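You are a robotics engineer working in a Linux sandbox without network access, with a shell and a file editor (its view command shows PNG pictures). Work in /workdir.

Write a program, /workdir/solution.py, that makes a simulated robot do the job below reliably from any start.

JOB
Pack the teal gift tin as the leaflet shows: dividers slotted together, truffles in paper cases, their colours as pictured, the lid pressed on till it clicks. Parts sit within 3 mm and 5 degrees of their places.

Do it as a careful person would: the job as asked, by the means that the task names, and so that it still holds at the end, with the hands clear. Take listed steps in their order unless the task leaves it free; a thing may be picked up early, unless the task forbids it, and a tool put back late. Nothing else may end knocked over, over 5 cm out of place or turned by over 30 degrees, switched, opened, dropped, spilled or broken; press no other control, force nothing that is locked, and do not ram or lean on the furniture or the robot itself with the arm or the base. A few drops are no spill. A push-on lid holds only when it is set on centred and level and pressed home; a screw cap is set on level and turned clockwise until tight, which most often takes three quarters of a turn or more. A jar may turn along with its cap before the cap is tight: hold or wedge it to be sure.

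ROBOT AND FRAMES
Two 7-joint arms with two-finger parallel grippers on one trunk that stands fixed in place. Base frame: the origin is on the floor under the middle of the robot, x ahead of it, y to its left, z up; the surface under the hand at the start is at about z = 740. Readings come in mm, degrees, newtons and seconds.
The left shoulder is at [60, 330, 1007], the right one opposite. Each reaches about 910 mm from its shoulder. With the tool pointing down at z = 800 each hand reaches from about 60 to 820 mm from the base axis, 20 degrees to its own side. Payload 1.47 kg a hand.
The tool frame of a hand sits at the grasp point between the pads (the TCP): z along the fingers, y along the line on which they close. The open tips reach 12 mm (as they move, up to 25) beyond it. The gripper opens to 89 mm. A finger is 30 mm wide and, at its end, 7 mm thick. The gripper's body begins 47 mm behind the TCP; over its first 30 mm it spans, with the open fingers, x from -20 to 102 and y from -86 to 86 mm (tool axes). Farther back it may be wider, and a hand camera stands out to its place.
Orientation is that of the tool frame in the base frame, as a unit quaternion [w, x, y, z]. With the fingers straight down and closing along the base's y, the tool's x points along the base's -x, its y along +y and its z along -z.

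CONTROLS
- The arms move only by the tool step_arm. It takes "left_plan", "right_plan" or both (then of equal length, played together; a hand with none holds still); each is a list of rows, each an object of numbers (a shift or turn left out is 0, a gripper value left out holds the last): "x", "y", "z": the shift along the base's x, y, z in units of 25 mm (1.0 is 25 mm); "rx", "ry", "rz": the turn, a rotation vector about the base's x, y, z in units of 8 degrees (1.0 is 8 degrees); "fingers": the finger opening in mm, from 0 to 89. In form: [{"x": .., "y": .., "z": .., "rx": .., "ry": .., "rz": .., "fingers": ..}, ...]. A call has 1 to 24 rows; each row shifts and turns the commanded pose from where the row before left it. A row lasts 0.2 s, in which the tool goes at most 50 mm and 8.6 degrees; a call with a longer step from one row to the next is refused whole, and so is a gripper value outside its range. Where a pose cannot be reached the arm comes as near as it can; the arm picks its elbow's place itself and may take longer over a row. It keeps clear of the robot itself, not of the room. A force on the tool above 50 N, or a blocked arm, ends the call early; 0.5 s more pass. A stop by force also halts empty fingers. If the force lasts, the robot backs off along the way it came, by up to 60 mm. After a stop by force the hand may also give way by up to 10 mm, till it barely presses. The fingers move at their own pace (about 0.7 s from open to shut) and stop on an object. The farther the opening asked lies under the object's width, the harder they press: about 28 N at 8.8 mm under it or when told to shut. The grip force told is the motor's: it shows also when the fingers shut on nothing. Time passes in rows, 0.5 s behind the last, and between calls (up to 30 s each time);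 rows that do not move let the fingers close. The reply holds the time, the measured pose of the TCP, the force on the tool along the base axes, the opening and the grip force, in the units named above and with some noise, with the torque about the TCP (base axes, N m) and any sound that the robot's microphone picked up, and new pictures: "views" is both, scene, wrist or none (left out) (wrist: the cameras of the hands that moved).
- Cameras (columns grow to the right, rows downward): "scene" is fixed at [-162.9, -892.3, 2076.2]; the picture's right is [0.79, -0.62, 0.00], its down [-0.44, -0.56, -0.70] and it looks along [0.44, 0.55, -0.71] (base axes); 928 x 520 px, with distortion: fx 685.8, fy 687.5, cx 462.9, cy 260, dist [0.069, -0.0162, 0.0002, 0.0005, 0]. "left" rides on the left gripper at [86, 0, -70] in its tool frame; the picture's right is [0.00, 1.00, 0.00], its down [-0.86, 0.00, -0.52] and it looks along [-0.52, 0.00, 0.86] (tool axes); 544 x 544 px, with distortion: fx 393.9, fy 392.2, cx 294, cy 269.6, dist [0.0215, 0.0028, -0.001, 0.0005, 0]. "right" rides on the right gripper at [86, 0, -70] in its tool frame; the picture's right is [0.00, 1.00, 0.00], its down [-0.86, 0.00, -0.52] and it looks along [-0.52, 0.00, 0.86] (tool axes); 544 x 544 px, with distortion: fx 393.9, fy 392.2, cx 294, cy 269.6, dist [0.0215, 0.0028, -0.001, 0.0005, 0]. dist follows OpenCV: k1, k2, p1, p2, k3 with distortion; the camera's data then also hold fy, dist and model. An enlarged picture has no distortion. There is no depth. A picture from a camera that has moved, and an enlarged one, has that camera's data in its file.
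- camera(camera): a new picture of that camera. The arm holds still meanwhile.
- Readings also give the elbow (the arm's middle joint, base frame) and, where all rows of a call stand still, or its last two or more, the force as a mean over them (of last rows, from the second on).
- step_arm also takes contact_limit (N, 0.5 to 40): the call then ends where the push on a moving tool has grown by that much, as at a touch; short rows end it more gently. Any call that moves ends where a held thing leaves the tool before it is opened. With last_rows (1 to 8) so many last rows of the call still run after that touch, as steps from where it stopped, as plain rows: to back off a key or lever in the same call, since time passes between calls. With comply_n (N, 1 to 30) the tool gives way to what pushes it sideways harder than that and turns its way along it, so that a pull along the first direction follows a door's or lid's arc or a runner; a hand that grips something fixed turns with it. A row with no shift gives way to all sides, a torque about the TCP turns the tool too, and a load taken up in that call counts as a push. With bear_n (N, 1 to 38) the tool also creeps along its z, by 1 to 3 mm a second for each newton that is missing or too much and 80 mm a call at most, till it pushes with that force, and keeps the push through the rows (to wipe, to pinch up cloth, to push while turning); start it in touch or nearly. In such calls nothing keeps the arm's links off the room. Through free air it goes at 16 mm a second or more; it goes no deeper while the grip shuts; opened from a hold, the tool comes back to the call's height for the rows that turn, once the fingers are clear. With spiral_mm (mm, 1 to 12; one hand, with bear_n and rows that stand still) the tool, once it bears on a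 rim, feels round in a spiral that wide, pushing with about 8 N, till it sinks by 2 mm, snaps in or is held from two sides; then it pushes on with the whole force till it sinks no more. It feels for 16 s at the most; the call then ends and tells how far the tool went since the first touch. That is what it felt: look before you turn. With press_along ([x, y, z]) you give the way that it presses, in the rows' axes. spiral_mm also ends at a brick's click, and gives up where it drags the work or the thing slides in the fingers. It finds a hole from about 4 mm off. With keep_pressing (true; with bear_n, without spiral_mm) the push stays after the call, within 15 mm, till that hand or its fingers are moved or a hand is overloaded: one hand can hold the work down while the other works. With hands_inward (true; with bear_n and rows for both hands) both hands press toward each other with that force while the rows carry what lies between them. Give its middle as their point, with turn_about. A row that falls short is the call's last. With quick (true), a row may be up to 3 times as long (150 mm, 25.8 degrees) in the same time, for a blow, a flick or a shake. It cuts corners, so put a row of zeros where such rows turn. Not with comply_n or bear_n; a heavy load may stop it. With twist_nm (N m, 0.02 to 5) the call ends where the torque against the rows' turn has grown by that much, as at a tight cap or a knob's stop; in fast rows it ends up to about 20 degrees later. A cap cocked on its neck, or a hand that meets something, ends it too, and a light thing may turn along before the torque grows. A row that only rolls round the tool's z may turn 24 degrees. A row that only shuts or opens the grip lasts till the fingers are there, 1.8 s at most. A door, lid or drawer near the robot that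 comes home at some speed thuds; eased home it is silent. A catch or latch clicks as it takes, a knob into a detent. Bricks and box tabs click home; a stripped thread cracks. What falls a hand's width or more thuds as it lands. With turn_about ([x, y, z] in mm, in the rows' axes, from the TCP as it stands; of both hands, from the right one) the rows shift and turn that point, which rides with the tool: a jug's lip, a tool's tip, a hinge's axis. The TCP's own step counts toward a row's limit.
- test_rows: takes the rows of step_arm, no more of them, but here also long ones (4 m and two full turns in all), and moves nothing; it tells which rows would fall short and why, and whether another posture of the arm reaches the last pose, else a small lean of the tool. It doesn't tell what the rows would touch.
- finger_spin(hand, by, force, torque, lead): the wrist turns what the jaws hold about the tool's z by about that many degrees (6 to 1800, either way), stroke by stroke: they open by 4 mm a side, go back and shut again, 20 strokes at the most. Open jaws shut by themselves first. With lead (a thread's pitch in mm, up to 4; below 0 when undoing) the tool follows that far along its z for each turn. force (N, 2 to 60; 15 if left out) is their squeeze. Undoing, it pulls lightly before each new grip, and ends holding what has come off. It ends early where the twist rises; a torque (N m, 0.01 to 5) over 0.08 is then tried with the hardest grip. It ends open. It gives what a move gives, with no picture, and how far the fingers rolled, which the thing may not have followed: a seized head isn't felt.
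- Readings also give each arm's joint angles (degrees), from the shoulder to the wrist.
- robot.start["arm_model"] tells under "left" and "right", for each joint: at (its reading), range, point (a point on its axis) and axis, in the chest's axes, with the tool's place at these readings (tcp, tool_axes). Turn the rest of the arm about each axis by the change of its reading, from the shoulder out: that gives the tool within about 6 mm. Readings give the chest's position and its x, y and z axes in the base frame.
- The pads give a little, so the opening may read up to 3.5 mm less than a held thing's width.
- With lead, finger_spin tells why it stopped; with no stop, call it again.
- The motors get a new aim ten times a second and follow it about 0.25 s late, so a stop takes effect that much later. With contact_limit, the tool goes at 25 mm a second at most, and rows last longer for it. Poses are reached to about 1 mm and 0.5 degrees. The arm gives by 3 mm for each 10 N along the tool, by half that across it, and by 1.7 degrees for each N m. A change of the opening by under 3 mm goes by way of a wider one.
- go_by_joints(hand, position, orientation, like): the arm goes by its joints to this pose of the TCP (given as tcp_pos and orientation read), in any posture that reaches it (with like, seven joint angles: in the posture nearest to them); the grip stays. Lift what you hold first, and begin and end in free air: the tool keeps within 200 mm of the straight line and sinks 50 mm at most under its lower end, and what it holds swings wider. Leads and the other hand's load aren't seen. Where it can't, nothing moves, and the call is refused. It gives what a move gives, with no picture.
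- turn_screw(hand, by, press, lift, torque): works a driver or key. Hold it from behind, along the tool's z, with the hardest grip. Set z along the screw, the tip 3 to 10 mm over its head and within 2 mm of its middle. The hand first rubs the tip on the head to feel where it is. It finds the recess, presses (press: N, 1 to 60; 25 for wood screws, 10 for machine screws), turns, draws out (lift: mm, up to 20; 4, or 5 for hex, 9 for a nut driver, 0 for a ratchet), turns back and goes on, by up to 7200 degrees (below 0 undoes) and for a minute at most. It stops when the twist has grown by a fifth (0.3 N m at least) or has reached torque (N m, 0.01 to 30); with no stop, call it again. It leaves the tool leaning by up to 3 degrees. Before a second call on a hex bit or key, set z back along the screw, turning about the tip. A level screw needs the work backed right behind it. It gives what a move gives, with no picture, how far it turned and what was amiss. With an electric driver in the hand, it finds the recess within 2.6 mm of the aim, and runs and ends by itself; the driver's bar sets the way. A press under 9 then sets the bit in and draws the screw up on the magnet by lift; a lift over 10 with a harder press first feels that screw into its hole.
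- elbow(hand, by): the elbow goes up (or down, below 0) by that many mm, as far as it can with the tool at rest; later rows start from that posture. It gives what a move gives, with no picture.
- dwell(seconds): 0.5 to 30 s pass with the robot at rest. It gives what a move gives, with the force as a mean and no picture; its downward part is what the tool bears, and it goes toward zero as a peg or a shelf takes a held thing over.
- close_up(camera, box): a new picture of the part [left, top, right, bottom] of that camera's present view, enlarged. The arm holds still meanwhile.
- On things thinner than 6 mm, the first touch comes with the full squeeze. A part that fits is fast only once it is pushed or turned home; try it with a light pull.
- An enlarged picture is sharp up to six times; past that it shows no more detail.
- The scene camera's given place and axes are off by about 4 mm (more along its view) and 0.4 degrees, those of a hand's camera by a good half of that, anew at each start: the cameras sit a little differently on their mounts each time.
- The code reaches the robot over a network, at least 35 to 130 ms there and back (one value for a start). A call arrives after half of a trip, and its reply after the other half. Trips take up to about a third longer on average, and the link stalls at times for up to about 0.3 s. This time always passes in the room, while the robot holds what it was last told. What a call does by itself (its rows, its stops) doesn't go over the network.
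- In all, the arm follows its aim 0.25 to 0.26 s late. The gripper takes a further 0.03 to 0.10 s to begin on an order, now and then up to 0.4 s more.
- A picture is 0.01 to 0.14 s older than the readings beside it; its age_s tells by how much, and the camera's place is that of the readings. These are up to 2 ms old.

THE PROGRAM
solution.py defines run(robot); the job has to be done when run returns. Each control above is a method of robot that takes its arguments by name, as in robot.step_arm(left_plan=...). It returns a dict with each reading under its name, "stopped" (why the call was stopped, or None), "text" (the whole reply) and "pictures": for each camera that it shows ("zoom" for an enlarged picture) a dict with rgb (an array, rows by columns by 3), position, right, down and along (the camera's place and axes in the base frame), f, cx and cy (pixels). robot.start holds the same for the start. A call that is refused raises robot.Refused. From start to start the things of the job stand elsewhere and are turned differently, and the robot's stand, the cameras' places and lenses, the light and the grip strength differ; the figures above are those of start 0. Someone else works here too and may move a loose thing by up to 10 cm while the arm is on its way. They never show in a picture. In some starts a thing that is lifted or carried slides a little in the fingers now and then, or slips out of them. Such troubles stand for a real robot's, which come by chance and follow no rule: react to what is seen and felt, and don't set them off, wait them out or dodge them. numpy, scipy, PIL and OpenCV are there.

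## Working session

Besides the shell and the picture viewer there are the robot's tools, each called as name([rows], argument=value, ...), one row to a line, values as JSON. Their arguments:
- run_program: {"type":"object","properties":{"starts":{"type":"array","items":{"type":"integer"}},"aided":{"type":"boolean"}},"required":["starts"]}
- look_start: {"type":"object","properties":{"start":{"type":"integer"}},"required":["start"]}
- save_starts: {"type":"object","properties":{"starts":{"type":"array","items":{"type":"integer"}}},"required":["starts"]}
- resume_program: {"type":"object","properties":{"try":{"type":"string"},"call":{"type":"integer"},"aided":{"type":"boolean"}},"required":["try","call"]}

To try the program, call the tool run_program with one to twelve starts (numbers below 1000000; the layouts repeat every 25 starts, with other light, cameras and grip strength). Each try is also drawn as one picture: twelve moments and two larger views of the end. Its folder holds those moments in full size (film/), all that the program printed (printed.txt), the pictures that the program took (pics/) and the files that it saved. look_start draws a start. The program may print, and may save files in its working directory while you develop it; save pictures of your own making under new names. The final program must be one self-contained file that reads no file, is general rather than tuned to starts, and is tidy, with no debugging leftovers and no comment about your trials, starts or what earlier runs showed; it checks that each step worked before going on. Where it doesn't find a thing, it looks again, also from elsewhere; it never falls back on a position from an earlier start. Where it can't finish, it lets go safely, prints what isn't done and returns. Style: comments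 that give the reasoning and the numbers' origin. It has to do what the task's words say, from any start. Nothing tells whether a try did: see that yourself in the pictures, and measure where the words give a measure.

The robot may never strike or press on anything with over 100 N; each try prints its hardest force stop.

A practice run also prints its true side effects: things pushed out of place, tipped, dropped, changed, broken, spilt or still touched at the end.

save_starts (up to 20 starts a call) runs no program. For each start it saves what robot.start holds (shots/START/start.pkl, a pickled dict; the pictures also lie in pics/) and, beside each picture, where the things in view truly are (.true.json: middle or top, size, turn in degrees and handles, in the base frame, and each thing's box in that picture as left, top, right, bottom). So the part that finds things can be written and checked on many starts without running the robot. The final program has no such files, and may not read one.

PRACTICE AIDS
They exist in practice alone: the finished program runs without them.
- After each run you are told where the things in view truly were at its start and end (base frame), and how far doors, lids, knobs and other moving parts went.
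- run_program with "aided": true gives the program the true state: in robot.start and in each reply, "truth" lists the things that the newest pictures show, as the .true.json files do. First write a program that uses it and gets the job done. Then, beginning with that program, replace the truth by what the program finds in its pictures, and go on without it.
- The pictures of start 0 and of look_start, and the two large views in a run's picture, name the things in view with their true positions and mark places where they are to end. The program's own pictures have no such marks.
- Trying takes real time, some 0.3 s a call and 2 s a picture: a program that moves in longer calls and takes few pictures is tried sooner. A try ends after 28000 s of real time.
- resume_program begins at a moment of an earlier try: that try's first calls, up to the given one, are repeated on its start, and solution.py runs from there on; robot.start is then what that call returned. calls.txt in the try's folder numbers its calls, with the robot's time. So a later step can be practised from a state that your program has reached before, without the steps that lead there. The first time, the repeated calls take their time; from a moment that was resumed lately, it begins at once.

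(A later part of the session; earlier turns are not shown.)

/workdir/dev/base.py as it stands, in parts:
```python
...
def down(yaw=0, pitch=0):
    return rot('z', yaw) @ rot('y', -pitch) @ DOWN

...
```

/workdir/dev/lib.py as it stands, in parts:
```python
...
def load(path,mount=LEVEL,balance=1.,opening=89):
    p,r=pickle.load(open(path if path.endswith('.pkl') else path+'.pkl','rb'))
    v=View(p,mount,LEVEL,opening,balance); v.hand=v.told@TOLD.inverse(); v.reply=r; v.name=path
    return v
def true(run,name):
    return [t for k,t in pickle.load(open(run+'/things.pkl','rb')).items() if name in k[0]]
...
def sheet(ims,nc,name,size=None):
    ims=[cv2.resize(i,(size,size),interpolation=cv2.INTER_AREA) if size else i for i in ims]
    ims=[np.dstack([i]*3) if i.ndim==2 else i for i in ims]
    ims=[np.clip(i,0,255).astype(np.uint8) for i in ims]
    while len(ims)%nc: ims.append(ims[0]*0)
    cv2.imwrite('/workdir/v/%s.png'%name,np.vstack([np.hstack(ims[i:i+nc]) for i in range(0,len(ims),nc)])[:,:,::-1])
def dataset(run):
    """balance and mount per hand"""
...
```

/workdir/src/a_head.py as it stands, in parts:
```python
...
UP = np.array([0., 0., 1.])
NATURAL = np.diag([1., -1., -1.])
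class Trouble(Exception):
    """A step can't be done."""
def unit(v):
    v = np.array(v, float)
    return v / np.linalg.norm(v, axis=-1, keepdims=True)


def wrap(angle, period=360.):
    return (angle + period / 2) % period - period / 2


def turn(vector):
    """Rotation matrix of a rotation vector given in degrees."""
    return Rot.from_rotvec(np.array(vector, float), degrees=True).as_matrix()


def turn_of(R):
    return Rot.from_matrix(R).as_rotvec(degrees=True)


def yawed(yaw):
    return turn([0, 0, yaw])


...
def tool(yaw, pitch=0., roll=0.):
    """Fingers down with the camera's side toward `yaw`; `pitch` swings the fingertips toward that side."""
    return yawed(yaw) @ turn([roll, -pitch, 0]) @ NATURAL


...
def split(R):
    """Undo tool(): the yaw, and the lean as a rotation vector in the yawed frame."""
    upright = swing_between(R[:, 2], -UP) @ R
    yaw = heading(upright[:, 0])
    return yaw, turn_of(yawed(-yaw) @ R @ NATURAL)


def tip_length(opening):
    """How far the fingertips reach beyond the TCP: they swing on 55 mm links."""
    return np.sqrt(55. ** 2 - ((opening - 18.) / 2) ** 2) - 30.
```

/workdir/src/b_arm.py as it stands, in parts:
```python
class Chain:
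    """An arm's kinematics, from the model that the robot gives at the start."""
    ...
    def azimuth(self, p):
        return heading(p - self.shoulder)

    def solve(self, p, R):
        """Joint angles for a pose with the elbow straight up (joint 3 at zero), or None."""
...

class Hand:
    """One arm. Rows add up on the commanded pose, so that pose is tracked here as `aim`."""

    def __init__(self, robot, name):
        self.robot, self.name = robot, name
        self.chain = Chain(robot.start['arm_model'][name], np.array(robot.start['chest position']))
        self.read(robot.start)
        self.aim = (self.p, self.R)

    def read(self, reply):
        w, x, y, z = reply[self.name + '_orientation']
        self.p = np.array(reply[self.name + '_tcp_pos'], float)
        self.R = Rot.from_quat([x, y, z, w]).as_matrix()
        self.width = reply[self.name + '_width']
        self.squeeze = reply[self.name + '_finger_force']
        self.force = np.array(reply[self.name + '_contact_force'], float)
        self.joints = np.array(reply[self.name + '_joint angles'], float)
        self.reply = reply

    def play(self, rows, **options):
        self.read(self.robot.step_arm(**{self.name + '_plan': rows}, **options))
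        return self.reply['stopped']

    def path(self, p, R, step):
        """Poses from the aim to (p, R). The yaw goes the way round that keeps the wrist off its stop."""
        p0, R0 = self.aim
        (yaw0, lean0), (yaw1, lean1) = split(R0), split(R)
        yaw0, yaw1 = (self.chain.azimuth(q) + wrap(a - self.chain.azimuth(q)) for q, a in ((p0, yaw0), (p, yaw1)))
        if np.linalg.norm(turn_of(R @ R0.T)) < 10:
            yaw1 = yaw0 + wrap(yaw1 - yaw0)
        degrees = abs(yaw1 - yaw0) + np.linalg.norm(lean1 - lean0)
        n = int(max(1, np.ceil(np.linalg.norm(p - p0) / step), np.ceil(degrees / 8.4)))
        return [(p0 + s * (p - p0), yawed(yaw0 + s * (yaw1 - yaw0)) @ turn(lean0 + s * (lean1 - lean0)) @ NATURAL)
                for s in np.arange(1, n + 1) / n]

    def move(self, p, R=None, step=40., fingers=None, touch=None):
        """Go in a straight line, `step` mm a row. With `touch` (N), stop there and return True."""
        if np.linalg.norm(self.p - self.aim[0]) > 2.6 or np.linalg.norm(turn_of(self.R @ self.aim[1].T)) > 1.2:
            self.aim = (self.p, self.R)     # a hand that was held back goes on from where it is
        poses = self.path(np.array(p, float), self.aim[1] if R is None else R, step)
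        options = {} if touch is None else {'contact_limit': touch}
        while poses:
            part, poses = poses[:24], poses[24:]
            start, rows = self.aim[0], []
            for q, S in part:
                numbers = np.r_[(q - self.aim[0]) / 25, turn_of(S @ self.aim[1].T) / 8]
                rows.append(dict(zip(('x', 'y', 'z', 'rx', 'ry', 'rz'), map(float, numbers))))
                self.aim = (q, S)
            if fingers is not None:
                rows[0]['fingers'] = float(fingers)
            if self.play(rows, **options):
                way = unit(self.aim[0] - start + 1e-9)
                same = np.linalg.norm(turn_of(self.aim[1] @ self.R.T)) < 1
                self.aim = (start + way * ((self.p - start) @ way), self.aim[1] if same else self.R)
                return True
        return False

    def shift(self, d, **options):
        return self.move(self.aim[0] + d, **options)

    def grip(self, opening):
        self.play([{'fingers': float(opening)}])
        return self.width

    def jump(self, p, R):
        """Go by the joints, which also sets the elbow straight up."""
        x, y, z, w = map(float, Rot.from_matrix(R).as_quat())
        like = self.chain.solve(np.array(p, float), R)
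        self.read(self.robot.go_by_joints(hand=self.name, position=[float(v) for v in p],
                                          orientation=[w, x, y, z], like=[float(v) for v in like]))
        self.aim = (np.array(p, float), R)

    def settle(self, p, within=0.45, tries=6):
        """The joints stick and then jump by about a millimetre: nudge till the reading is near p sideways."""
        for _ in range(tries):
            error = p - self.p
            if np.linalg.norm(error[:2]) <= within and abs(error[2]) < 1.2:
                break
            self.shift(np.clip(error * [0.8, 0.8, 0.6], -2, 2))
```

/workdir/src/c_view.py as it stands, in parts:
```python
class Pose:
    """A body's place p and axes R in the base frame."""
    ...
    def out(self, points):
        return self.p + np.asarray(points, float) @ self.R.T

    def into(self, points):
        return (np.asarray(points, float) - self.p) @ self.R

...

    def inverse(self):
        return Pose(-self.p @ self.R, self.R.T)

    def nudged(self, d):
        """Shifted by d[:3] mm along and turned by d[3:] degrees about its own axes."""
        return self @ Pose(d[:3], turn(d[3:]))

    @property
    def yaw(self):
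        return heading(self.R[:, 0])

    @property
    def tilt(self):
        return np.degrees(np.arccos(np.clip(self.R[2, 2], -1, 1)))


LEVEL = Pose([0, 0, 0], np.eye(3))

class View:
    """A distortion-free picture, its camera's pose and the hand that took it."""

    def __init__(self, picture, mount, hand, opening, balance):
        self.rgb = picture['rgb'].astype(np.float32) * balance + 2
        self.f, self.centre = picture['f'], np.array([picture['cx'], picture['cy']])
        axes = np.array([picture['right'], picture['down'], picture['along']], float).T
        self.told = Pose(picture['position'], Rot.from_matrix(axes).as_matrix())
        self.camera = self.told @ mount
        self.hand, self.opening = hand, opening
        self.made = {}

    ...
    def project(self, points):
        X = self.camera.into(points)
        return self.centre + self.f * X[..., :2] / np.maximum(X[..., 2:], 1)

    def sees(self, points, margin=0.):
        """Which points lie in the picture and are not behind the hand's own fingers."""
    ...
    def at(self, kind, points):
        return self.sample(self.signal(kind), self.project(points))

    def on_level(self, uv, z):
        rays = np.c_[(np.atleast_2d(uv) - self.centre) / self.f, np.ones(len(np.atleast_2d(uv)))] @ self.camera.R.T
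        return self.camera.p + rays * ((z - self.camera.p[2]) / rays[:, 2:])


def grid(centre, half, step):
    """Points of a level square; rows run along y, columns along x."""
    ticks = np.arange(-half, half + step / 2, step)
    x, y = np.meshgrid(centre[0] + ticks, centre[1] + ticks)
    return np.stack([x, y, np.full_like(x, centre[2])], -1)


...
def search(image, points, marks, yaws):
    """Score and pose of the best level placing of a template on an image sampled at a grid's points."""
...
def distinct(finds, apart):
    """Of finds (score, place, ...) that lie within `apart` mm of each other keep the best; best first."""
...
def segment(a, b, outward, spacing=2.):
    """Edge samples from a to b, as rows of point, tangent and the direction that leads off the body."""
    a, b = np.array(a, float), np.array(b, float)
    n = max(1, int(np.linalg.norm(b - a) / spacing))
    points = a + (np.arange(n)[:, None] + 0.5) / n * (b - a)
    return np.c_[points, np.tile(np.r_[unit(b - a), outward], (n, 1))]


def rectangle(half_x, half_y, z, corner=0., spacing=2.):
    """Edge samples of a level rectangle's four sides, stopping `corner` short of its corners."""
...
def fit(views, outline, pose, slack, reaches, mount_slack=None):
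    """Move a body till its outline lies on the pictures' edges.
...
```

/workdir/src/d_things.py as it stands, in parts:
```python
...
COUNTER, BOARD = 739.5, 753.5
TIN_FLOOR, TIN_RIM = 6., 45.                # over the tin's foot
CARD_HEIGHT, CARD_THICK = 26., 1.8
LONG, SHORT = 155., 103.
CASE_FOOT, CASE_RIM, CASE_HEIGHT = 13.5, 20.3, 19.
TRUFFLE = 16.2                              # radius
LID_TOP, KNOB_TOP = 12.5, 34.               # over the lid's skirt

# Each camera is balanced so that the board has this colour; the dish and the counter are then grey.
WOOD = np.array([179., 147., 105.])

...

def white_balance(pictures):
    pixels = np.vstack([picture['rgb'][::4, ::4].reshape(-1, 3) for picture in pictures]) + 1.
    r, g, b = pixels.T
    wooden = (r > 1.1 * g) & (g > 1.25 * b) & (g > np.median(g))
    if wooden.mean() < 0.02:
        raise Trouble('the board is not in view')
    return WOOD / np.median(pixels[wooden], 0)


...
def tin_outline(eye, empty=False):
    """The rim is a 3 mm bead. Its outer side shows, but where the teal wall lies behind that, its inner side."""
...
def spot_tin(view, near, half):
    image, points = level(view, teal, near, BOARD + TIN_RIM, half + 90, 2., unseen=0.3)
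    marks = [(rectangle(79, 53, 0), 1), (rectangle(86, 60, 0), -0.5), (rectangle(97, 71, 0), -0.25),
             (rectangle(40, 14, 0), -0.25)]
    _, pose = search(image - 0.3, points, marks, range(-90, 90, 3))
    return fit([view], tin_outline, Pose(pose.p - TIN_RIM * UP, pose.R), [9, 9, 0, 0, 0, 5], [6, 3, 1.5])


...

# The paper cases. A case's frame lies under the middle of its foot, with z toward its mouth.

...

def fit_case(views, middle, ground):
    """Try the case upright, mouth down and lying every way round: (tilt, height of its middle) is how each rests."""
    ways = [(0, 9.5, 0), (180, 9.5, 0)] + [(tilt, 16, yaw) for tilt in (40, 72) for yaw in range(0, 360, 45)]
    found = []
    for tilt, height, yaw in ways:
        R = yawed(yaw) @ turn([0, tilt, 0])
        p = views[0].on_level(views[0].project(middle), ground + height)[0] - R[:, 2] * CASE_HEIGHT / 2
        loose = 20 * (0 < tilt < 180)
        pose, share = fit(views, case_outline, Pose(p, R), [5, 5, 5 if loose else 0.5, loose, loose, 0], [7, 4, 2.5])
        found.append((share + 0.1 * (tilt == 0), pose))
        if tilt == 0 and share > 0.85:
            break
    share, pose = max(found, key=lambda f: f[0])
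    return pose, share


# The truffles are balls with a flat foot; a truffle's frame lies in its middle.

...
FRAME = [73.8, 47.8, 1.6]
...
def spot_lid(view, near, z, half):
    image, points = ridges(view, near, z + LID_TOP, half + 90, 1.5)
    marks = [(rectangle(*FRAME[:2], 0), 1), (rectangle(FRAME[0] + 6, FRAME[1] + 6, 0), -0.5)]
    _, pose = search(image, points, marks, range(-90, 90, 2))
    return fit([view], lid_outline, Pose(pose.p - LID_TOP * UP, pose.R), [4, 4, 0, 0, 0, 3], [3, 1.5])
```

View /workdir/v/a.png

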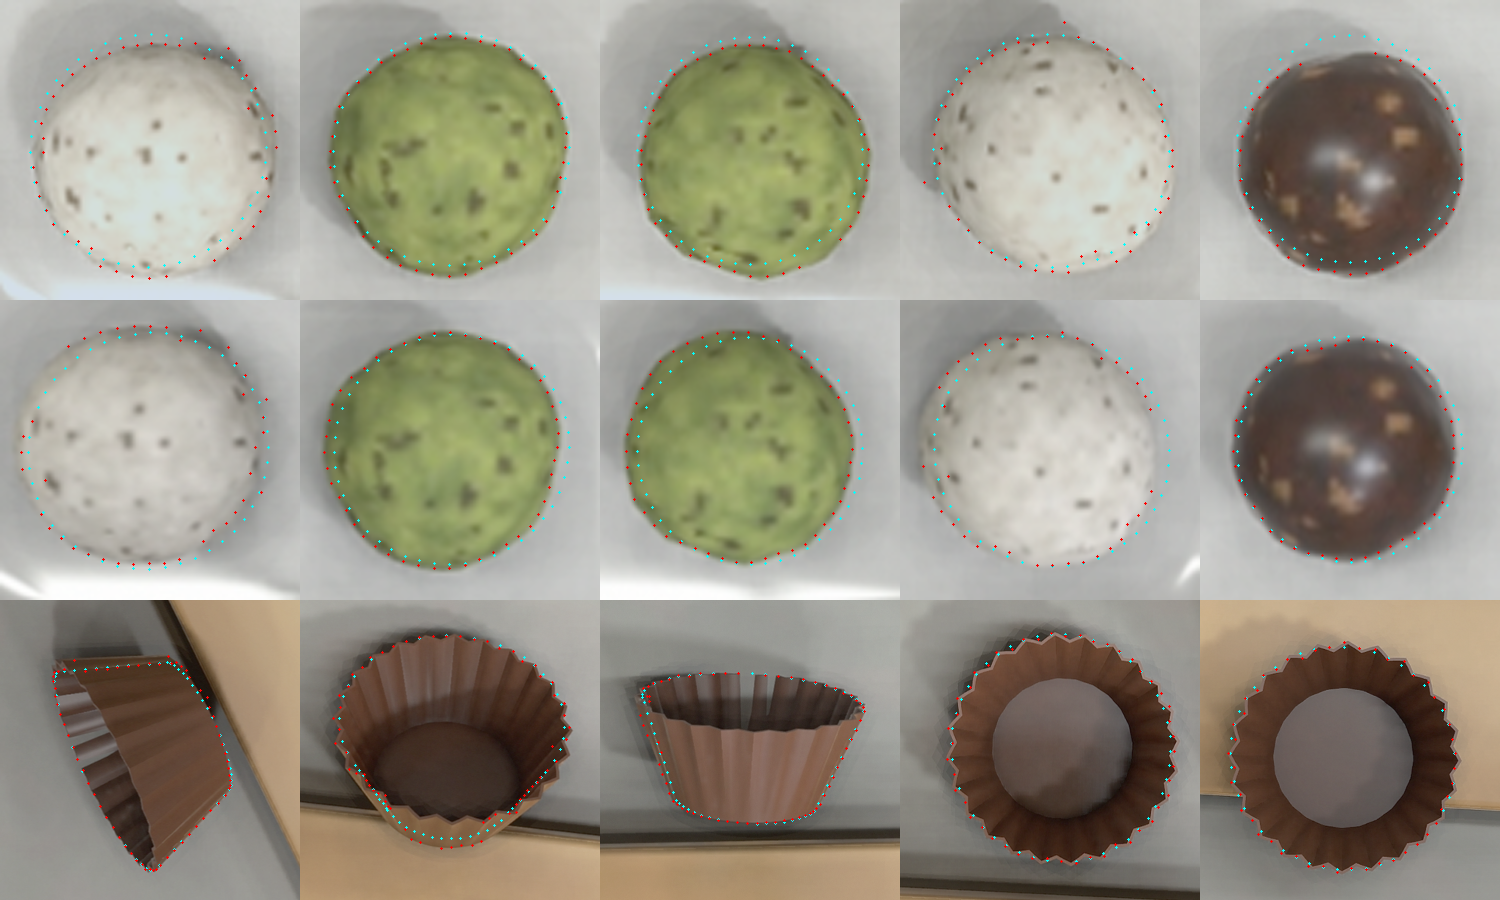

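```bash
cd /workdir && python3 - <<'E'
s=open('src/c_view.py').read()
a=s.index('class View')
pose=s[:a]; open('src/c_view.py','w').write(s[a:])
pose=pose.replace('''    @property
    def yaw''','''    def shifted(self, d):
        return Pose(self.p + d, self.R)

    def gap(self, other):
        """How far another pose is off: mm and degrees."""
        return np.linalg.norm(other.p - self.p), np.linalg.norm(turn_of(other.R @ self.R.T))

    @property
    def yaw''')
h=open('src/a_head.py').read()
open('src/a_head.py','w').write(h+'\n\n'+pose.rstrip()+'\n')

s=open('src/b_arm.py').read()
s=s[:s.index('class Hand')]
s+='''class Hand:
    """One arm with its camera. Rows add up on the commanded pose, so that pose is tracked here as `aim`."""

    def __init__(self, robot, name):
        self.robot, self.name = robot, name
        self.chain = Chain(robot.start['arm_model'][name], np.array(robot.start['chest position']))
        self.read(robot.start)
        self.aim = self.pose
        self.lens = robot.start['pictures'][name]
        self.eye = self.pose.inverse() @ camera_pose(self.lens)
        self.mount, self.balance = LEVEL, None
        self.home = Pose([330, np.sign(self.chain.shoulder[1]) * 420, 980], tool(0))
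        self.span = max(r for r in range(600, 800, 2) if self.reaches(
            at_tips(np.r_[self.chain.shoulder[:2] + [r, 0], CLEAR], tool(0))))

    def read(self, reply):
        w, x, y, z = reply[self.name + '_orientation']
        self.pose = Pose(reply[self.name + '_tcp_pos'], Rot.from_quat([x, y, z, w]).as_matrix())
        self.width = reply[self.name + '_width']
        self.squeeze = reply[self.name + '_finger_force']
        self.reply = reply

    @property
    def tips(self):
        return self.pose.out([0, 0, tip_length(self.width)])

    def reaches(self, *poses):
        return all(self.chain.ease(pose.p, pose.R) > 0 for pose in poses)

    def distance(self, p):
        return np.linalg.norm((p - self.chain.shoulder)[..., :2], axis=-1)

    def outward(self, p, yaws):
        """These yaws, first those that point most nearly away from the shoulder at p."""
        return sorted(yaws, key=lambda yaw: abs(wrap(yaw - self.chain.azimuth(p))))

    def play(self, rows, **options):
        self.read(self.robot.step_arm(**{self.name + '_plan': rows}, **options))
        return self.reply['stopped']

    def path(self, goal, step):
        """Poses from the aim to the goal. The yaw goes the way round that keeps the wrist off its stop."""
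        start = self.aim
        (yaw0, lean0), (yaw1, lean1) = split(start.R), split(goal.R)
        yaw0, yaw1 = (self.chain.azimuth(p) + wrap(yaw - self.chain.azimuth(p))
                      for p, yaw in ((start.p, yaw0), (goal.p, yaw1)))
        if start.gap(goal)[1] < 10:
            yaw1 = yaw0 + wrap(yaw1 - yaw0)
        degrees = abs(yaw1 - yaw0) + np.linalg.norm(lean1 - lean0)
        n = int(max(1, np.ceil(start.gap(goal)[0] / step), np.ceil(degrees / 8.4)))
        return [Pose(start.p + s * (goal.p - start.p),
                     yawed(yaw0 + s * (yaw1 - yaw0)) @ turn(lean0 + s * (lean1 - lean0)) @ NATURAL)
                for s in np.arange(1, n + 1) / n]

    def catch_up(self):
        """A hand that was held back goes on from where it is."""
        mm, degrees = self.pose.gap(self.aim)
        if mm > 2.6 or degrees > 1.2:
            self.aim = self.pose

    def move(self, goal, step=40., fingers=None, touch=None):
        """Go in a straight line, `step` mm a row, or till the push grows by `touch` N. Returns why it stopped."""
        poses = self.path(goal, step)
        options = {} if touch is None else {'contact_limit': touch}
        stopped = None
        while poses and not stopped:
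            part, poses = poses[:24], poses[24:]
            start, rows = self.aim, []
            for pose in part:
                numbers = np.r_[(pose.p - self.aim.p) / 25, turn_of(pose.R @ self.aim.R.T) / 8]
                rows.append(dict(zip(('x', 'y', 'z', 'rx', 'ry', 'rz'), map(float, numbers))))
                self.aim = pose
            if fingers is not None:
                rows[0]['fingers'] = float(fingers)
            stopped = self.play(rows, **options)
            if stopped:                     # the commanded pose now lies on the line, as far along as the tool got
                way = unit(self.aim.p - start.p + 1e-9)
                self.aim = Pose(start.p + way * ((self.pose.p - start.p) @ way),
                                self.aim.R if self.pose.gap(self.aim)[1] < 1 else self.pose.R)
        self.catch_up()
        return stopped

    def shift(self, d, **options):
        return self.move(self.aim.shifted(d), **options)

    def grip(self, opening):
        self.play([{'fingers': float(opening)}])
        return self.width

    def jump(self, goal):
        """Go by the joints, which also sets the elbow straight up."""
        x, y, z, w = map(float, Rot.from_matrix(goal.R).as_quat())
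        like = self.chain.solve(goal.p, goal.R)
        self.read(self.robot.go_by_joints(hand=self.name, position=goal.p.tolist(), orientation=[w, x, y, z],
                                          like=like.tolist()))
        self.aim = goal
        self.catch_up()

    def rise(self):
        """Draw the fingers back along themselves till they are over everything on the board."""
        for _ in range(3):
            if self.tips[2] < CLEAR - 3:
                self.move(raised(self.aim), step=20)

    def travel(self, goal, fingers=None):
        """Go through free air. The robot halts where a part slips out; the caller finds that out by itself."""
        self.rise()
        for _ in range(3):
            stopped = self.move(goal, fingers=fingers)
            if self.pose.gap(goal)[0] < 3 and self.pose.gap(goal)[1] < 2:
                return
            if stopped and 'left the tool' not in stopped:
                break
        raise Trouble(f'the {self.name} hand did not get to {goal.p.round()}')

    def settle(self, p, within=0.4):
        """The joints stick and then jump by about a millimetre: nudge till the reading is near p sideways."""
        for _ in range(6):
            error = p - self.pose.p
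            if np.linalg.norm(error[:2]) <= within and abs(error[2]) < 1.2:
                break
            self.shift(np.clip(error * [0.8, 0.8, 0.6], -2, 2))

    def approach(self, goal, exact_from=None, touch=2.5, beyond=0.):
        """Feel the way to the goal, getting exactly in line `exact_from` mm over it. Returns the mm still missing."""
        if exact_from is None:
            self.move(goal.shifted(-beyond * UP), step=5, touch=touch)
        elif not self.move(goal.shifted(exact_from * UP), step=5, touch=touch):
            self.settle(goal.p + exact_from * UP)
            self.shift((goal.p[2] - beyond - self.pose.p[2]) * UP, step=3, touch=touch)
        return self.pose.p[2] - goal.p[2]

    def vantage(self, target, distance, yaw, slant=0.):
        """The pose that looks at a target from `slant` degrees off the vertical, on the side toward `yaw`."""
        R = tool(yaw, CAMERA_SLANT - slant)
        return Pose(target - R @ self.eye.out([0, 0, distance]), R)

    def look(self, target=None, radius=None):
        """An enlarged picture, which has no distortion, of all within `radius` mm of the target, or of everything."""
        size = self.lens['rgb'].shape[0]
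        box = [0, 0, size, size]
        if target is not None:
            X = (self.pose @ self.eye).into(target)
            half = int(np.clip(self.lens['f'] * radius / max(X[2], 1), size / 12, size / 2))
            middle = [self.lens['cx'], self.lens['cy']] + self.lens['f'] * X[:2] / max(X[2], 1)
            u, v = map(int, np.clip(middle, half, size - half))
            box = [u - half, v - half, u + half, v + half]
        picture = self.robot.close_up(camera=self.name, box=box)['pictures']['zoom']
        if self.balance is None:
            self.balance = white_balance(picture)
        return View(picture, self.mount, self.pose, self.width, self.balance)

    def look_down(self, target, distance, radius, aside=0.):
        """Look from straight above, or from as near to that as the arm reaches."""
        yaw = self.chain.azimuth(target) + aside
        for slant in (0, -12, -24, -36):
            pose = self.vantage(target, distance, yaw, slant)
            if self.reaches(pose):
                self.travel(pose, fingers=89)
                return self.look(target, radius)
        raise Trouble(f'the {self.name} hand cannot get a view of {target.round()}')


def at_tips(point, R, opening=0.):
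    """The hand's pose with the middle between its fingertips at a point."""
    return Pose(point - R[:, 2] * tip_length(opening), R)


def raised(pose):
    """The same pose, drawn back along the fingers to the height at which things are carried."""
    low = CLEAR - pose.out([0, 0, tip_length(0)])[2]
    return pose.shifted(pose.R[:, 2] * max(low, 0) / min(pose.R[2, 2], -0.5))
'''
os=__import__('os'); os.remove('src/b_arm.py'); open('src/e_arm.py','w').write(s)

s=open('src/c_view.py').read()
s=s.replace('''        axes = np.array([picture['right'], picture['down'], picture['along']], float).T
        self.told = Pose(picture['position'], Rot.from_matrix(axes).as_matrix())
''','''        self.told = camera_pose(picture)
''')
s='''def camera_pose(picture):
    axes = np.array([picture['right'], picture['down'], picture['along']], float).T
    return Pose(picture['position'], Rot.from_matrix(axes).as_matrix())


'''+s
open('src/c_view.py','w').write(s)

s=open('src/d_things.py').read()
s=s.replace("13.5, 20.3, 19.","13.5, 20.7, 19.")
s=s.replace('''
# Each camera is''','''
# Fingertips travel at this height: a part hangs up to 24 mm under them, and the tin is the tallest thing.
CLEAR = BOARD + TIN_RIM + 36
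CAMERA_SLANT = 31.2                         # degrees between a hand camera's view and the fingers

# Each camera is''')
s=s.replace('''def white_balance(pictures):
    pixels = np.vstack([picture['rgb'][::4, ::4].reshape(-1, 3) for picture in pictures]) + 1.''','''def white_balance(picture):
    pixels = picture['rgb'][::4, ::4].reshape(-1, 3) + 1.''')
a=s.index('def fit_case'); b=s.index('# The truffles')
s=s[:a]+'''def fit_case(views, middle, grounds=(BOARD, COUNTER)):
    """Try the case upright, then mouth down and lying every way round; a lying case's middle is 16 mm up."""
    standing = [(tilt, 0, ground + CASE_HEIGHT / 2) for tilt in (0, 180) for ground in grounds]
    lying = [(tilt, yaw, np.mean(grounds) + 16) for tilt in (40, 72) for yaw in range(0, 360, 45)]
    best = (LEVEL, 0.)
    for ways, loose in ((standing, 0), (lying, 1)):
        for tilt, yaw, z in ways:
            R = yawed(yaw) @ turn([0, tilt, 0])
            p = views[0].on_level(views[0].project(middle), z)[0] - R[:, 2] * CASE_HEIGHT / 2
            slack = [5, 5, 5 * loose, 20 * loose, 20 * loose, 0]
            pose, share = fit(views, case_outline, Pose(p, R), slack, [7, 4, 2.5])
            if share > best[1] + 0.05 * (tilt > 0) and (pose.tilt > 25 or not loose):
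                best = (pose, share)
        if best[1] > 0.8 and best[0].tilt < 1:
            break
    return best


'''+s[b:]
s=s.replace('''# The paper cases.''','''def card_face(length, face):
    """Edge samples round one face (+1 or -1) of a card; the long card's slots open upward, the short card's down."""
    x, y, z = length / 2, face * CARD_THICK / 2, CARD_HEIGHT / 2
    parts = [segment([3 - x, y, s * z], [x - 3, y, s * z], s * UP) for s in (1, -1)]
    for s in (1, -1):
        parts.append(segment([s * x, y, 3 - z], [s * x, y, z - 3], [s, 0, 0], 1.))
    return np.vstack(parts)


def spot_held(view, expected, length, holder):
    """A card that another hand pinches. It can only have slid and turned in the plane between the pads."""
    face = np.sign(expected.into(view.camera.p)[1])
    samples = card_face(length, face)
    in_hand = holder.into(expected.out(samples[:, :3]))
    samples = samples[(np.abs(in_hand[:, 0]) > 22) | (in_hand[:, 2] > tip_length(0) + 4)]
    plane = expected @ Pose([0, face * CARD_THICK / 2, 0], turn([90, 0, 0]))
    points = grid([0, 0, 0], length / 2 + 25, 0.8)
    image = view.at(card, plane.out(points)) - 0.5
    x, y = length / 2, CARD_HEIGHT / 2
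    _, found = search(image, points, [(rectangle(x - 2, y - 2, 0), 1), (rectangle(x + 2, y + 2, 0), -1)], range(-30, 31))
    return fit([view], lambda eye: [(samples, colour, 0.1)], expected.nudged([found.p[0], 0, found.p[1], 0, -found.yaw, 0]),
               [2, 0, 2, 0, 2, 0], [1.5, 1.2])


# The paper cases.''')
open('src/d_things.py','w').write(s)
E
cat > src/f_table.py <<'E'
# The tin's six cells lie on a 52 mm grid. Seen from above with the tin's length from left to right, the leaflet
# shows pistachio, coconut, dark in the far row and the reverse in the near one: the same from either side.
CELLS = [(np.array([x, y, TIN_FLOOR]), kind) for y, kinds in ((26.2, ('pistachio', 'coconut', 'dark')),
                                                              (-26.2, ('dark', 'coconut', 'pistachio')))
         for x, kind in zip((-52.2, 0, 52.2), kinds)]
MIDDLES = np.array([cell for cell, _ in CELLS])


class Table:
    """The two hands, what they have seen of the table, and the tin on it."""

    def __init__(self, robot):
        self.hands = self.left, self.right = Hand(robot, 'left'), Hand(robot, 'right')
        self.busy = self.left
        self.tin = None
        self.views, self.surveys, self.leads = [], 0, {}
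        for hand in self.hands:
            hand.jump(hand.home)

    def other(self, hand):
        return self.right if hand is self.left else self.left

    def use(self, hand):
        """Make room for a hand by parking the other one."""
        idle = self.other(hand)
        if idle.pose.gap(idle.home)[0] > 10:
            idle.travel(idle.home)
        self.busy = hand
        return hand

    def nearest(self, p):
        return sorted(self.hands, key=lambda hand: hand.distance(p))

    def survey(self):
        """Look the whole table over from 430 mm up, each time from other places.

        A view spans 590 mm, but only the 200 mm between the fingers reach the near edge, hence the close spacing.
        """
        x, aside = ((620, 0), (580, 60), (650, -50))[self.surveys % 3]
        self.surveys += 1
        self.views, self.leads = [], {}
        for hand, ys in ((self.right, (-75, -240)), (self.left, (90, 255, 420))):
            for y in ys:
                self.use(hand).travel(hand.vantage(np.array([x, y + aside, BOARD]), 430, 0), fingers=89)
                self.views.append(hand.look())

    def in_tin(self, p, margin=0.):
        return np.all(np.abs(self.tin.into(p)[..., :2]) < np.array([81, 55]) + margin, axis=-1)

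    def spotted(self, spot):
        """What `spot` finds outside the tin in the survey's pictures, as (score, place, ...), best first."""
        return distinct([find for view in self.views for find in spot(view, view.camera.p, 260)
                         if not self.in_tin(find[1])], 25)

    def find(self, name, spot, examine):
        """Follow up the survey's leads till one bears a close look; survey anew when they run out."""
        for fresh in range(3):
            if fresh:
                self.survey()
            if name not in self.leads:
                self.leads[name] = self.spotted(spot)
            while self.leads[name]:
                found = examine(*self.leads[name].pop(0)[1:])
                if found is not None:
                    return found
        raise Trouble(f'no {name} is to be seen')

    def find_tin(self):
        for fresh in range(3):
            if fresh or self.tin is not None or not self.views:
                self.survey()
            pose, share = max((spot_tin(view, view.camera.p, 180) for view in self.views), key=lambda found: found[1]
                              * self.whole(found[0]))
            if share > 0.4:
                self.tin = pose
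                view = self.use(self.nearest(pose.p)[0]).look_down(pose.p + TIN_RIM * UP, 280, 130)
                self.tin, share = spot_tin(view, pose.p, 40)
                if share > 0.6:
                    return
        raise Trouble('the tin is not to be seen')

    def whole(self, tin):
        rim = tin.out(rectangle(79.5, 53.5, TIN_RIM)[:, :3])
        return max(np.mean(view.at(teal, rim) * view.sees(rim)) for view in self.views)

    def track_tin(self, view):
        """Update the tin's place from a picture; False if it isn't where it was."""
        pose, share = fit([view], tin_outline, self.tin, [2, 2, 0, 0, 0, 1.5], [4, 2, 1.2])
        if share > 0.55:
            self.tin = pose
        return share > 0.55

    def follow_tin(self, hand):
        """Look for the tin from where the hand hovers. True if it has stayed put, else find it for the next try."""
        view, before = hand.look(), self.tin
        if not self.track_tin(view):
            self.tin, share = spot_tin(view, before.p, 110)
            if share < 0.6:
                hand.shift(100 * UP)
                self.tin, share = spot_tin(hand.look(), before.p, 110)
            if share < 0.6:
                self.tin = before
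                raise Trouble('the tin has gone from under the hand')
        return before.gap(self.tin)[0] < 6 and before.gap(self.tin)[1] < 4, view

    def inspect(self):
        """A picture of the tin from straight above, where no wall hides any of the cells."""
        for _ in range(3):
            view = self.use(self.busy).look_down(self.tin.p + 25 * UP, 250, 112)
            if self.track_tin(view):
                return view
            self.find_tin()
        raise Trouble('the tin cannot be measured')

    def calibrate(self, hand):
        """The camera sits a few mm off its told place. Views from all round the tin agree only for its true place."""
        for _ in range(3):
            self.use(hand)
            target, views = self.tin.p + 25 * UP, []
            for aside, distance, slant in ((-135, 210, 31), (-90, 260, 0), (-45, 190, 31), (0, 260, 0), (45, 230, 45),
                                           (90, 260, 0), (135, 190, 31)):
                pose = hand.vantage(target, distance, hand.chain.azimuth(target) + aside, slant)
                if hand.reaches(pose):
                    hand.travel(pose, fingers=89)
                    views.append(hand.look(target, 125))
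            pose, share = fit(views, lambda eye: tin_outline(eye, empty=True), self.tin, [9, 9, 0, 0.2, 0.2, 5],
                              [7, 4, 2, 1.2, 1.2], mount_slack=[3, 3, 3, 0.4, 0.4, 0.4])
            if share > 0.85 and len(views) > 3:
                self.tin, hand.mount = pose, views[0].told.inverse() @ views[0].camera
                return
            self.find_tin()
        raise Trouble(f'the {hand.name} camera cannot be calibrated')

    def chart(self):
        """From the survey: functions for how far points are from anything but the tin, and from the board's edge."""
        step, points = 4., grid([620, 80, BOARD], 600, 4.)
        seen, bare = np.zeros((2,) + points.shape[:2], bool)
        for view in self.views:
            visible = view.sees(points)
            for height in (0, TIN_RIM / 2, TIN_RIM):
                visible &= ~self.in_tin(points + (view.camera.p - points) * height / (view.camera.p[2] - BOARD), 8)
            seen |= visible
            bare |= visible & (view.at(wood, points) > 0.5)
        bare = ndimage.binary_opening(bare)
        labels, _ = ndimage.label(ndimage.binary_closing(bare | self.in_tin(points, 10), iterations=2))
        outline = np.argwhere(bare & (labels == np.bincount(labels[bare]).argmax()))[:, ::-1].astype(np.float32)
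        board = cv2.fillConvexPoly(np.zeros(bare.shape, np.uint8), np.rint(cv2.boxPoints(cv2.minAreaRect(outline))).astype(int), 1)
        inside = ndimage.distance_transform_edt(board) * step - step / 2
        taken = ndimage.binary_opening(seen & ~bare & (inside > 8), np.ones((2, 2)))
        for _, p in self.spotted(spot_cases):
            taken |= np.linalg.norm(points - p, axis=-1) < CASE_RIM + 3
        for _, _, lid in self.spotted(lids)[:1]:
            taken |= np.all(np.abs(lid.into(points)[..., :2]) < [86, 60], axis=-1)
        room = ndimage.distance_transform_edt(~taken) * step

        def reader(image):
            return lambda p: ndimage.map_coordinates(image, ((p - points[0, 0])[..., 1::-1] / step).T, order=1)
        return reader(room), reader(inside)

    def free_spot(self, hand, near):
        """A bare place on the board, within easy reach of a hand, to set something down."""
        room, inside = self.chart()
        points = grid([600, 80, BOARD], 400, 8.).reshape(-1, 3)
        space = np.minimum(room(points), np.linalg.norm(np.maximum(np.abs(self.tin.into(points)[:, :2]) - [81, 55], 0), axis=1))
        merit = (np.minimum(space, 60) + 2 * np.minimum(inside(points), 30) - np.maximum(hand.distance(points) - 540, 0) / 4
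                 - np.linalg.norm(points - near, axis=1) / 30)
        return points[merit.argmax()]

    def reachable(self, tin, margin):
        return all(hand.distance(tin.out(MIDDLES)).max() < hand.span - margin for hand in self.hands)

    def station_tin(self):
        """Every cell must lie over the board, or the tin would rock, and within reach of both hands."""
        for _ in range(4):
            room, inside = self.chart()
            if self.reachable(self.tin, 2) and inside(self.tin.out(MIDDLES)).min() > 2:
                return
            try:
                self.move_tin(*self.plan_tin(room, inside))
            except Trouble as trouble:
                print('moving the tin:', trouble)
                self.busy.grip(16)
            self.find_tin()
        raise Trouble('the tin cannot be brought within reach')

    def plan_tin(self, room, inside):
        """The nearest fit place, and how high to lift the tin: just enough to slide it, or over the cases."""
        body = np.vstack([rectangle(81 * s, 55 * s, 0, spacing=8.)[:, :3] for s in (1, 0.7, 0.4)])
        moves = [(x, y, yaw) for x in range(-160, 161, 8) for y in range(-200, 201, 8) for yaw in range(-90, 91, 10)]
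        over = None
        for x, y, yaw in sorted(moves, key=lambda m: np.hypot(m[0], m[1]) + 1.5 * abs(m[2])):
            def place(share):
                return Pose(self.tin.p + share * np.array([x, y, 0]), yawed(share * yaw) @ self.tin.R)
            if (self.reachable(place(1), 12) and inside(place(1).out(MIDDLES)).min() > 10
                    and room(place(1).out(body)).min() > 12):
                least = min(room(self.tin.out(body)).min() - 1, 7)
                if all(room(place(s).out(body)).min() > least for s in np.arange(0.05, 1, 0.05)):
                    return place(1), 3.
                over = over or (place(1), 27.)
        if over is None:
            raise Trouble('there is no room for it')
        return over

    def move_tin(self, goal, lift):
        """Pinch the middle of a long wall, which no divider meets."""
        holds = [at_tips(np.array([0, side * 53.5, TIN_RIM - 10]), tool(yaw)) for side in (1, -1) for yaw in (0, 180)]
        ease, hand, hold = max(((min(hand.chain.ease(pose.p, pose.R) for pose in (raised(self.tin @ hold), raised(goal @ hold))),
                                 hand, hold) for hand in self.hands for hold in holds), key=lambda option: option[0])
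        if ease < 0:
            raise Trouble('no wall is within reach')
        self.use(hand).travel(raised(self.tin @ hold), fingers=22)
        if hand.approach(self.tin @ hold) > 4 or not 1 < hand.grip(0) < 6:
            raise Trouble('the fingers missed the wall')
        hand.shift(lift * UP, step=5)
        hand.move((goal @ hold).shifted(lift * UP), step=5, touch=6)
        hand.shift(-(lift + 3) * UP, step=3, touch=2.5)
        hand.grip(14)


def lids(view, near, half):
    pose, share = spot_lid(view, near, BOARD, half - 60)
    frame = pose.out(rectangle(*FRAME[:2], LID_TOP)[:, :3])
    return [(share * view.sees(frame).mean(), pose.p, pose)]
E
cat > dev/t_plan.py <<'E'
exec(open('/workdir/dev/lib.py').read())
class R: pass
r=R(); r.start=pickle.load(open('shots/0/start.pkl','rb'))
t0=time.time(); T=Table.__new__(Table); T.hands=T.left,T.right=Hand(r,'left'),Hand(r,'right'); print(T.left.span,T.right.span,time.time()-t0)
ims=[]
for run in sorted(glob.glob('runs/010_*')):
    C=dataset(run); T.views=[load(run+'/'+n,LEVEL,C[h][1]) for n,h in (('s0','left'),('s1','left'),('s2','right'))]
    t0=time.time(); T.tin,_=spot_tin(T.views[1],[580,80],200); room,inside=T.chart(); t1=time.time()
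    ok=T.reachable(T.tin,2),inside(T.tin.out(MIDDLES)).min()
    g,l=T.plan_tin(room,inside); print(run,ok,T.tin.p,T.tin.yaw,g.p,g.yaw,l,'%.1f %.1f'%(t1-t0,time.time()-t1),T.free_spot(T.left,np.array([450,200,0])))
    P=grid([620,80,BOARD],520,2.); Q=P.reshape(-1,3)
    im=np.dstack([np.minimum(room(Q),60)*4,(inside(Q)>0)*100,T.in_tin(Q)*100+150*np.all(abs(g.into(Q)[:,:2])<[81,55],1)]).reshape(P.shape)
    ims.append(im.transpose(1,0,2)[::-1,::-1][100:420])
sheet(ims,2,'a')
E
python3 dev/t_plan.py
```

```text
712 712 1.413011074066162Traceback (most recent call last):
  File "/workdir/dev/t_plan.py", line 10, in <module>
    g,l=T.plan_tin(room,inside); print(run,ok,T.tin.p,T.tin.yaw,g.p,g.yaw,l,'%.1f %.1f'%(t1-t0,time.time()-t1),T.free_spot(T.left,np.array([450,200,0])))
        ~~~~~~~~~~^^^^^^^^^^^^^
  File "/workdir/src/f_table.py", line 201, in plan_tin
    raise Trouble('there is no room for it')
Trouble: there is no room for it
```

View /workdir/v/a.png

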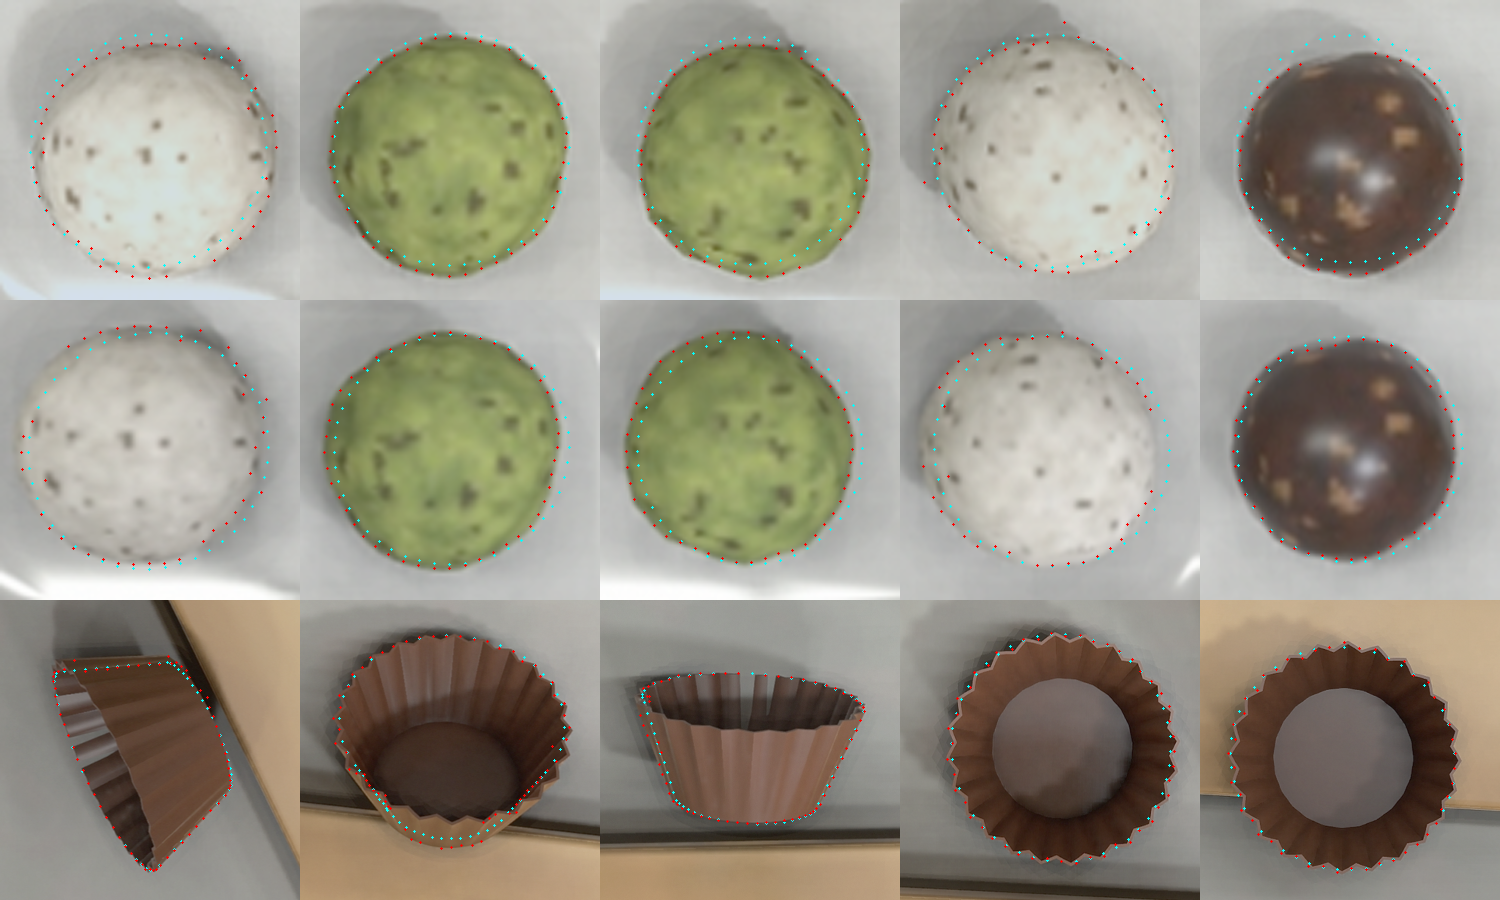

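```bash
cd /workdir && cat > dev/t_need.py <<'E'
exec(open('/workdir/dev/lib.py').read())
import json
def things(s):
    out={}
    for f in glob.glob('shots/%d/pics/*.true.json'%s):
        T=json.load(open(f)); T=T['things'] if isinstance(T,dict) else T
        for t in T: out[(t['name'],tuple(t['centre']))]=t
    return list(out.values())
if __name__=='__main__':
  for s in range(25):
    T=things(s); g=lambda n:[t for t in T if n in t['name']]
    tin=Pose(g('gift')[0]['centre'],yawed(g('gift')[0]['yaw'])); C=tin.out(MIDDLES); lid=np.array(g('long')[0]['centre'])-[46,215,0]
    d=lambda P,y:np.linalg.norm(np.atleast_2d(P)[:,:2]-[60,y],axis=1)
    cs=np.array([t['centre'] for t in g('case')]); tr=np.array([t['centre'] for t in g('truffle')])
    print('%2d tin %d,%d y%4d L%4d R%4d edge%4d | lid %d,%d L%d R%d| truf R%d | cases'%(s,*tin.p[:2],wrap(tin.yaw,180),d(C,330).max(),d(C,-330).max(),C[:,0].min()-(lid[0]-265),*lid[:2],d(lid,330)[0],d(lid,-330)[0],d(tr,-330).max()),len(cs),' '.join('%d,%d(%d%s)'%(*c[:2],x,'T' if t['tilt'] else '') for c,x,t in zip(cs,d(cs,330),g('case')) if x>690 or t['tilt'] or c[1]<0))
E
python3 dev/t_need.py
```

```text
 0 tin 588,-62 y   1 L 715 R 650 edge  51 | lid 749,-40 L782 R747| truf R663 | cases 6 465,100(465T) 860,264(802T)
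 1 tin 590,-65 y  20 L 712 R 647 edge   6 | lid 790,-54 L824 R780| truf R707 | cases 6 
 2 tin 503,33 y  89 L 584 R 626 edge  -8 | lid 749,110 L723 R817| truf R704 | cases 6 
 3 tin 481,-78 y -83 L 643 R 537 edge  14 | lid 699,60 L693 R748| truf R640 | cases 6 814,326(754)
 4 tin 503,9 y -65 L 605 R 596 edge  23 | lid 699,10 L714 R723| truf R625 | cases 6 
 5 tin 485,139 y  -1 L 524 R 687 edge -51 | lid 749,110 L723 R817| truf R704 | cases 6 873,364(813)
 6 tin 509,5 y -31 L 608 R 605 edge -33 | lid 749,-40 L782 R747| truf R663 | cases 6 519,-167(676) 655,-9(684) 756,264(699)
 7 tin 531,186 y  -2 L 549 R 752 edge  43 | lid 699,160 L661 R805| truf R680 | cases 6 419,351(359T) 807,415(751T)
 8 tin 589,10 y -89 L 668 R 679 edge  78 | lid 749,10 L759 R768| truf R674 | cases 6 862,308(802T)
 9 tin 539,10 y -89 L 627 R 639 edge  78 | lid 699,10 L714 R723| truf R625 | cases 6 
10 tin 506,31 y  25 L 587 R 630 edge  13 | lid 699,10 L714 R723| truf R625 | cases 6 
11 tin 589,60 y -89 L 641 R 709 edge  78 | lid 749,60 L740 R791| truf R687 | cases 6 
12 tin 480,116 y  -5 L 529 R 665 edge  -8 | lid 699,60 L693 R748| truf R640 | cases 6 518,-14(572) 809,356(749T) 415,323(355T)
13 tin 519,53 y  -2 L 594 R 654 edge  31 | lid 699,10 L714 R723| truf R625 | cases 6 
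14 tin 589,-40 y -89 L 697 R 652 edge  78 | lid 749,-40 L782 R747| truf R663 | cases 6 861,263(803T) 490,-18(553) 531,-181(694)
15 tin 555,119 y  67 L 566 R 726 edge  26 | lid 749,110 L723 R817| truf R704 | cases 6 
16 tin 505,27 y -55 L 596 R 602 edge -30 | lid 749,110 L723 R817| truf R704 | cases 6 864,389(806)
17 tin 460,-18 y   6 L 585 R 565 edge -28 | lid 699,10 L714 R723| truf R625 | cases 6 
18 tin 528,141 y  79 L 542 R 721 edge  62 | lid 695,168 L655 R806| truf R680 | cases 6 
19 tin 539,110 y -89 L 573 R 705 edge  78 | lid 699,110 L675 R775| truf R658 | cases 6 792,354(732) 418,284(360T)
20 tin 513,74 y -67 L 577 R 649 edge  34 | lid 699,60 L693 R748| truf R640 | cases 6 
21 tin 589,60 y -89 L 641 R 709 edge  78 | lid 749,60 L740 R791| truf R687 | cases 6 746,408(690) 469,149(447T)
22 tin 529,101 y  49 L 562 R 692 edge  -9 | lid 749,110 L723 R817| truf R704 | cases 6 754,237(700)
23 tin 539,10 y -89 L 627 R 639 edge  78 | lid 699,10 L714 R723| truf R625 | cases 6 
24 tin 452,36 y  63 L 526 R 594 edge -29 | lid 699,110 L675 R775| truf R658 | cases 6 
```

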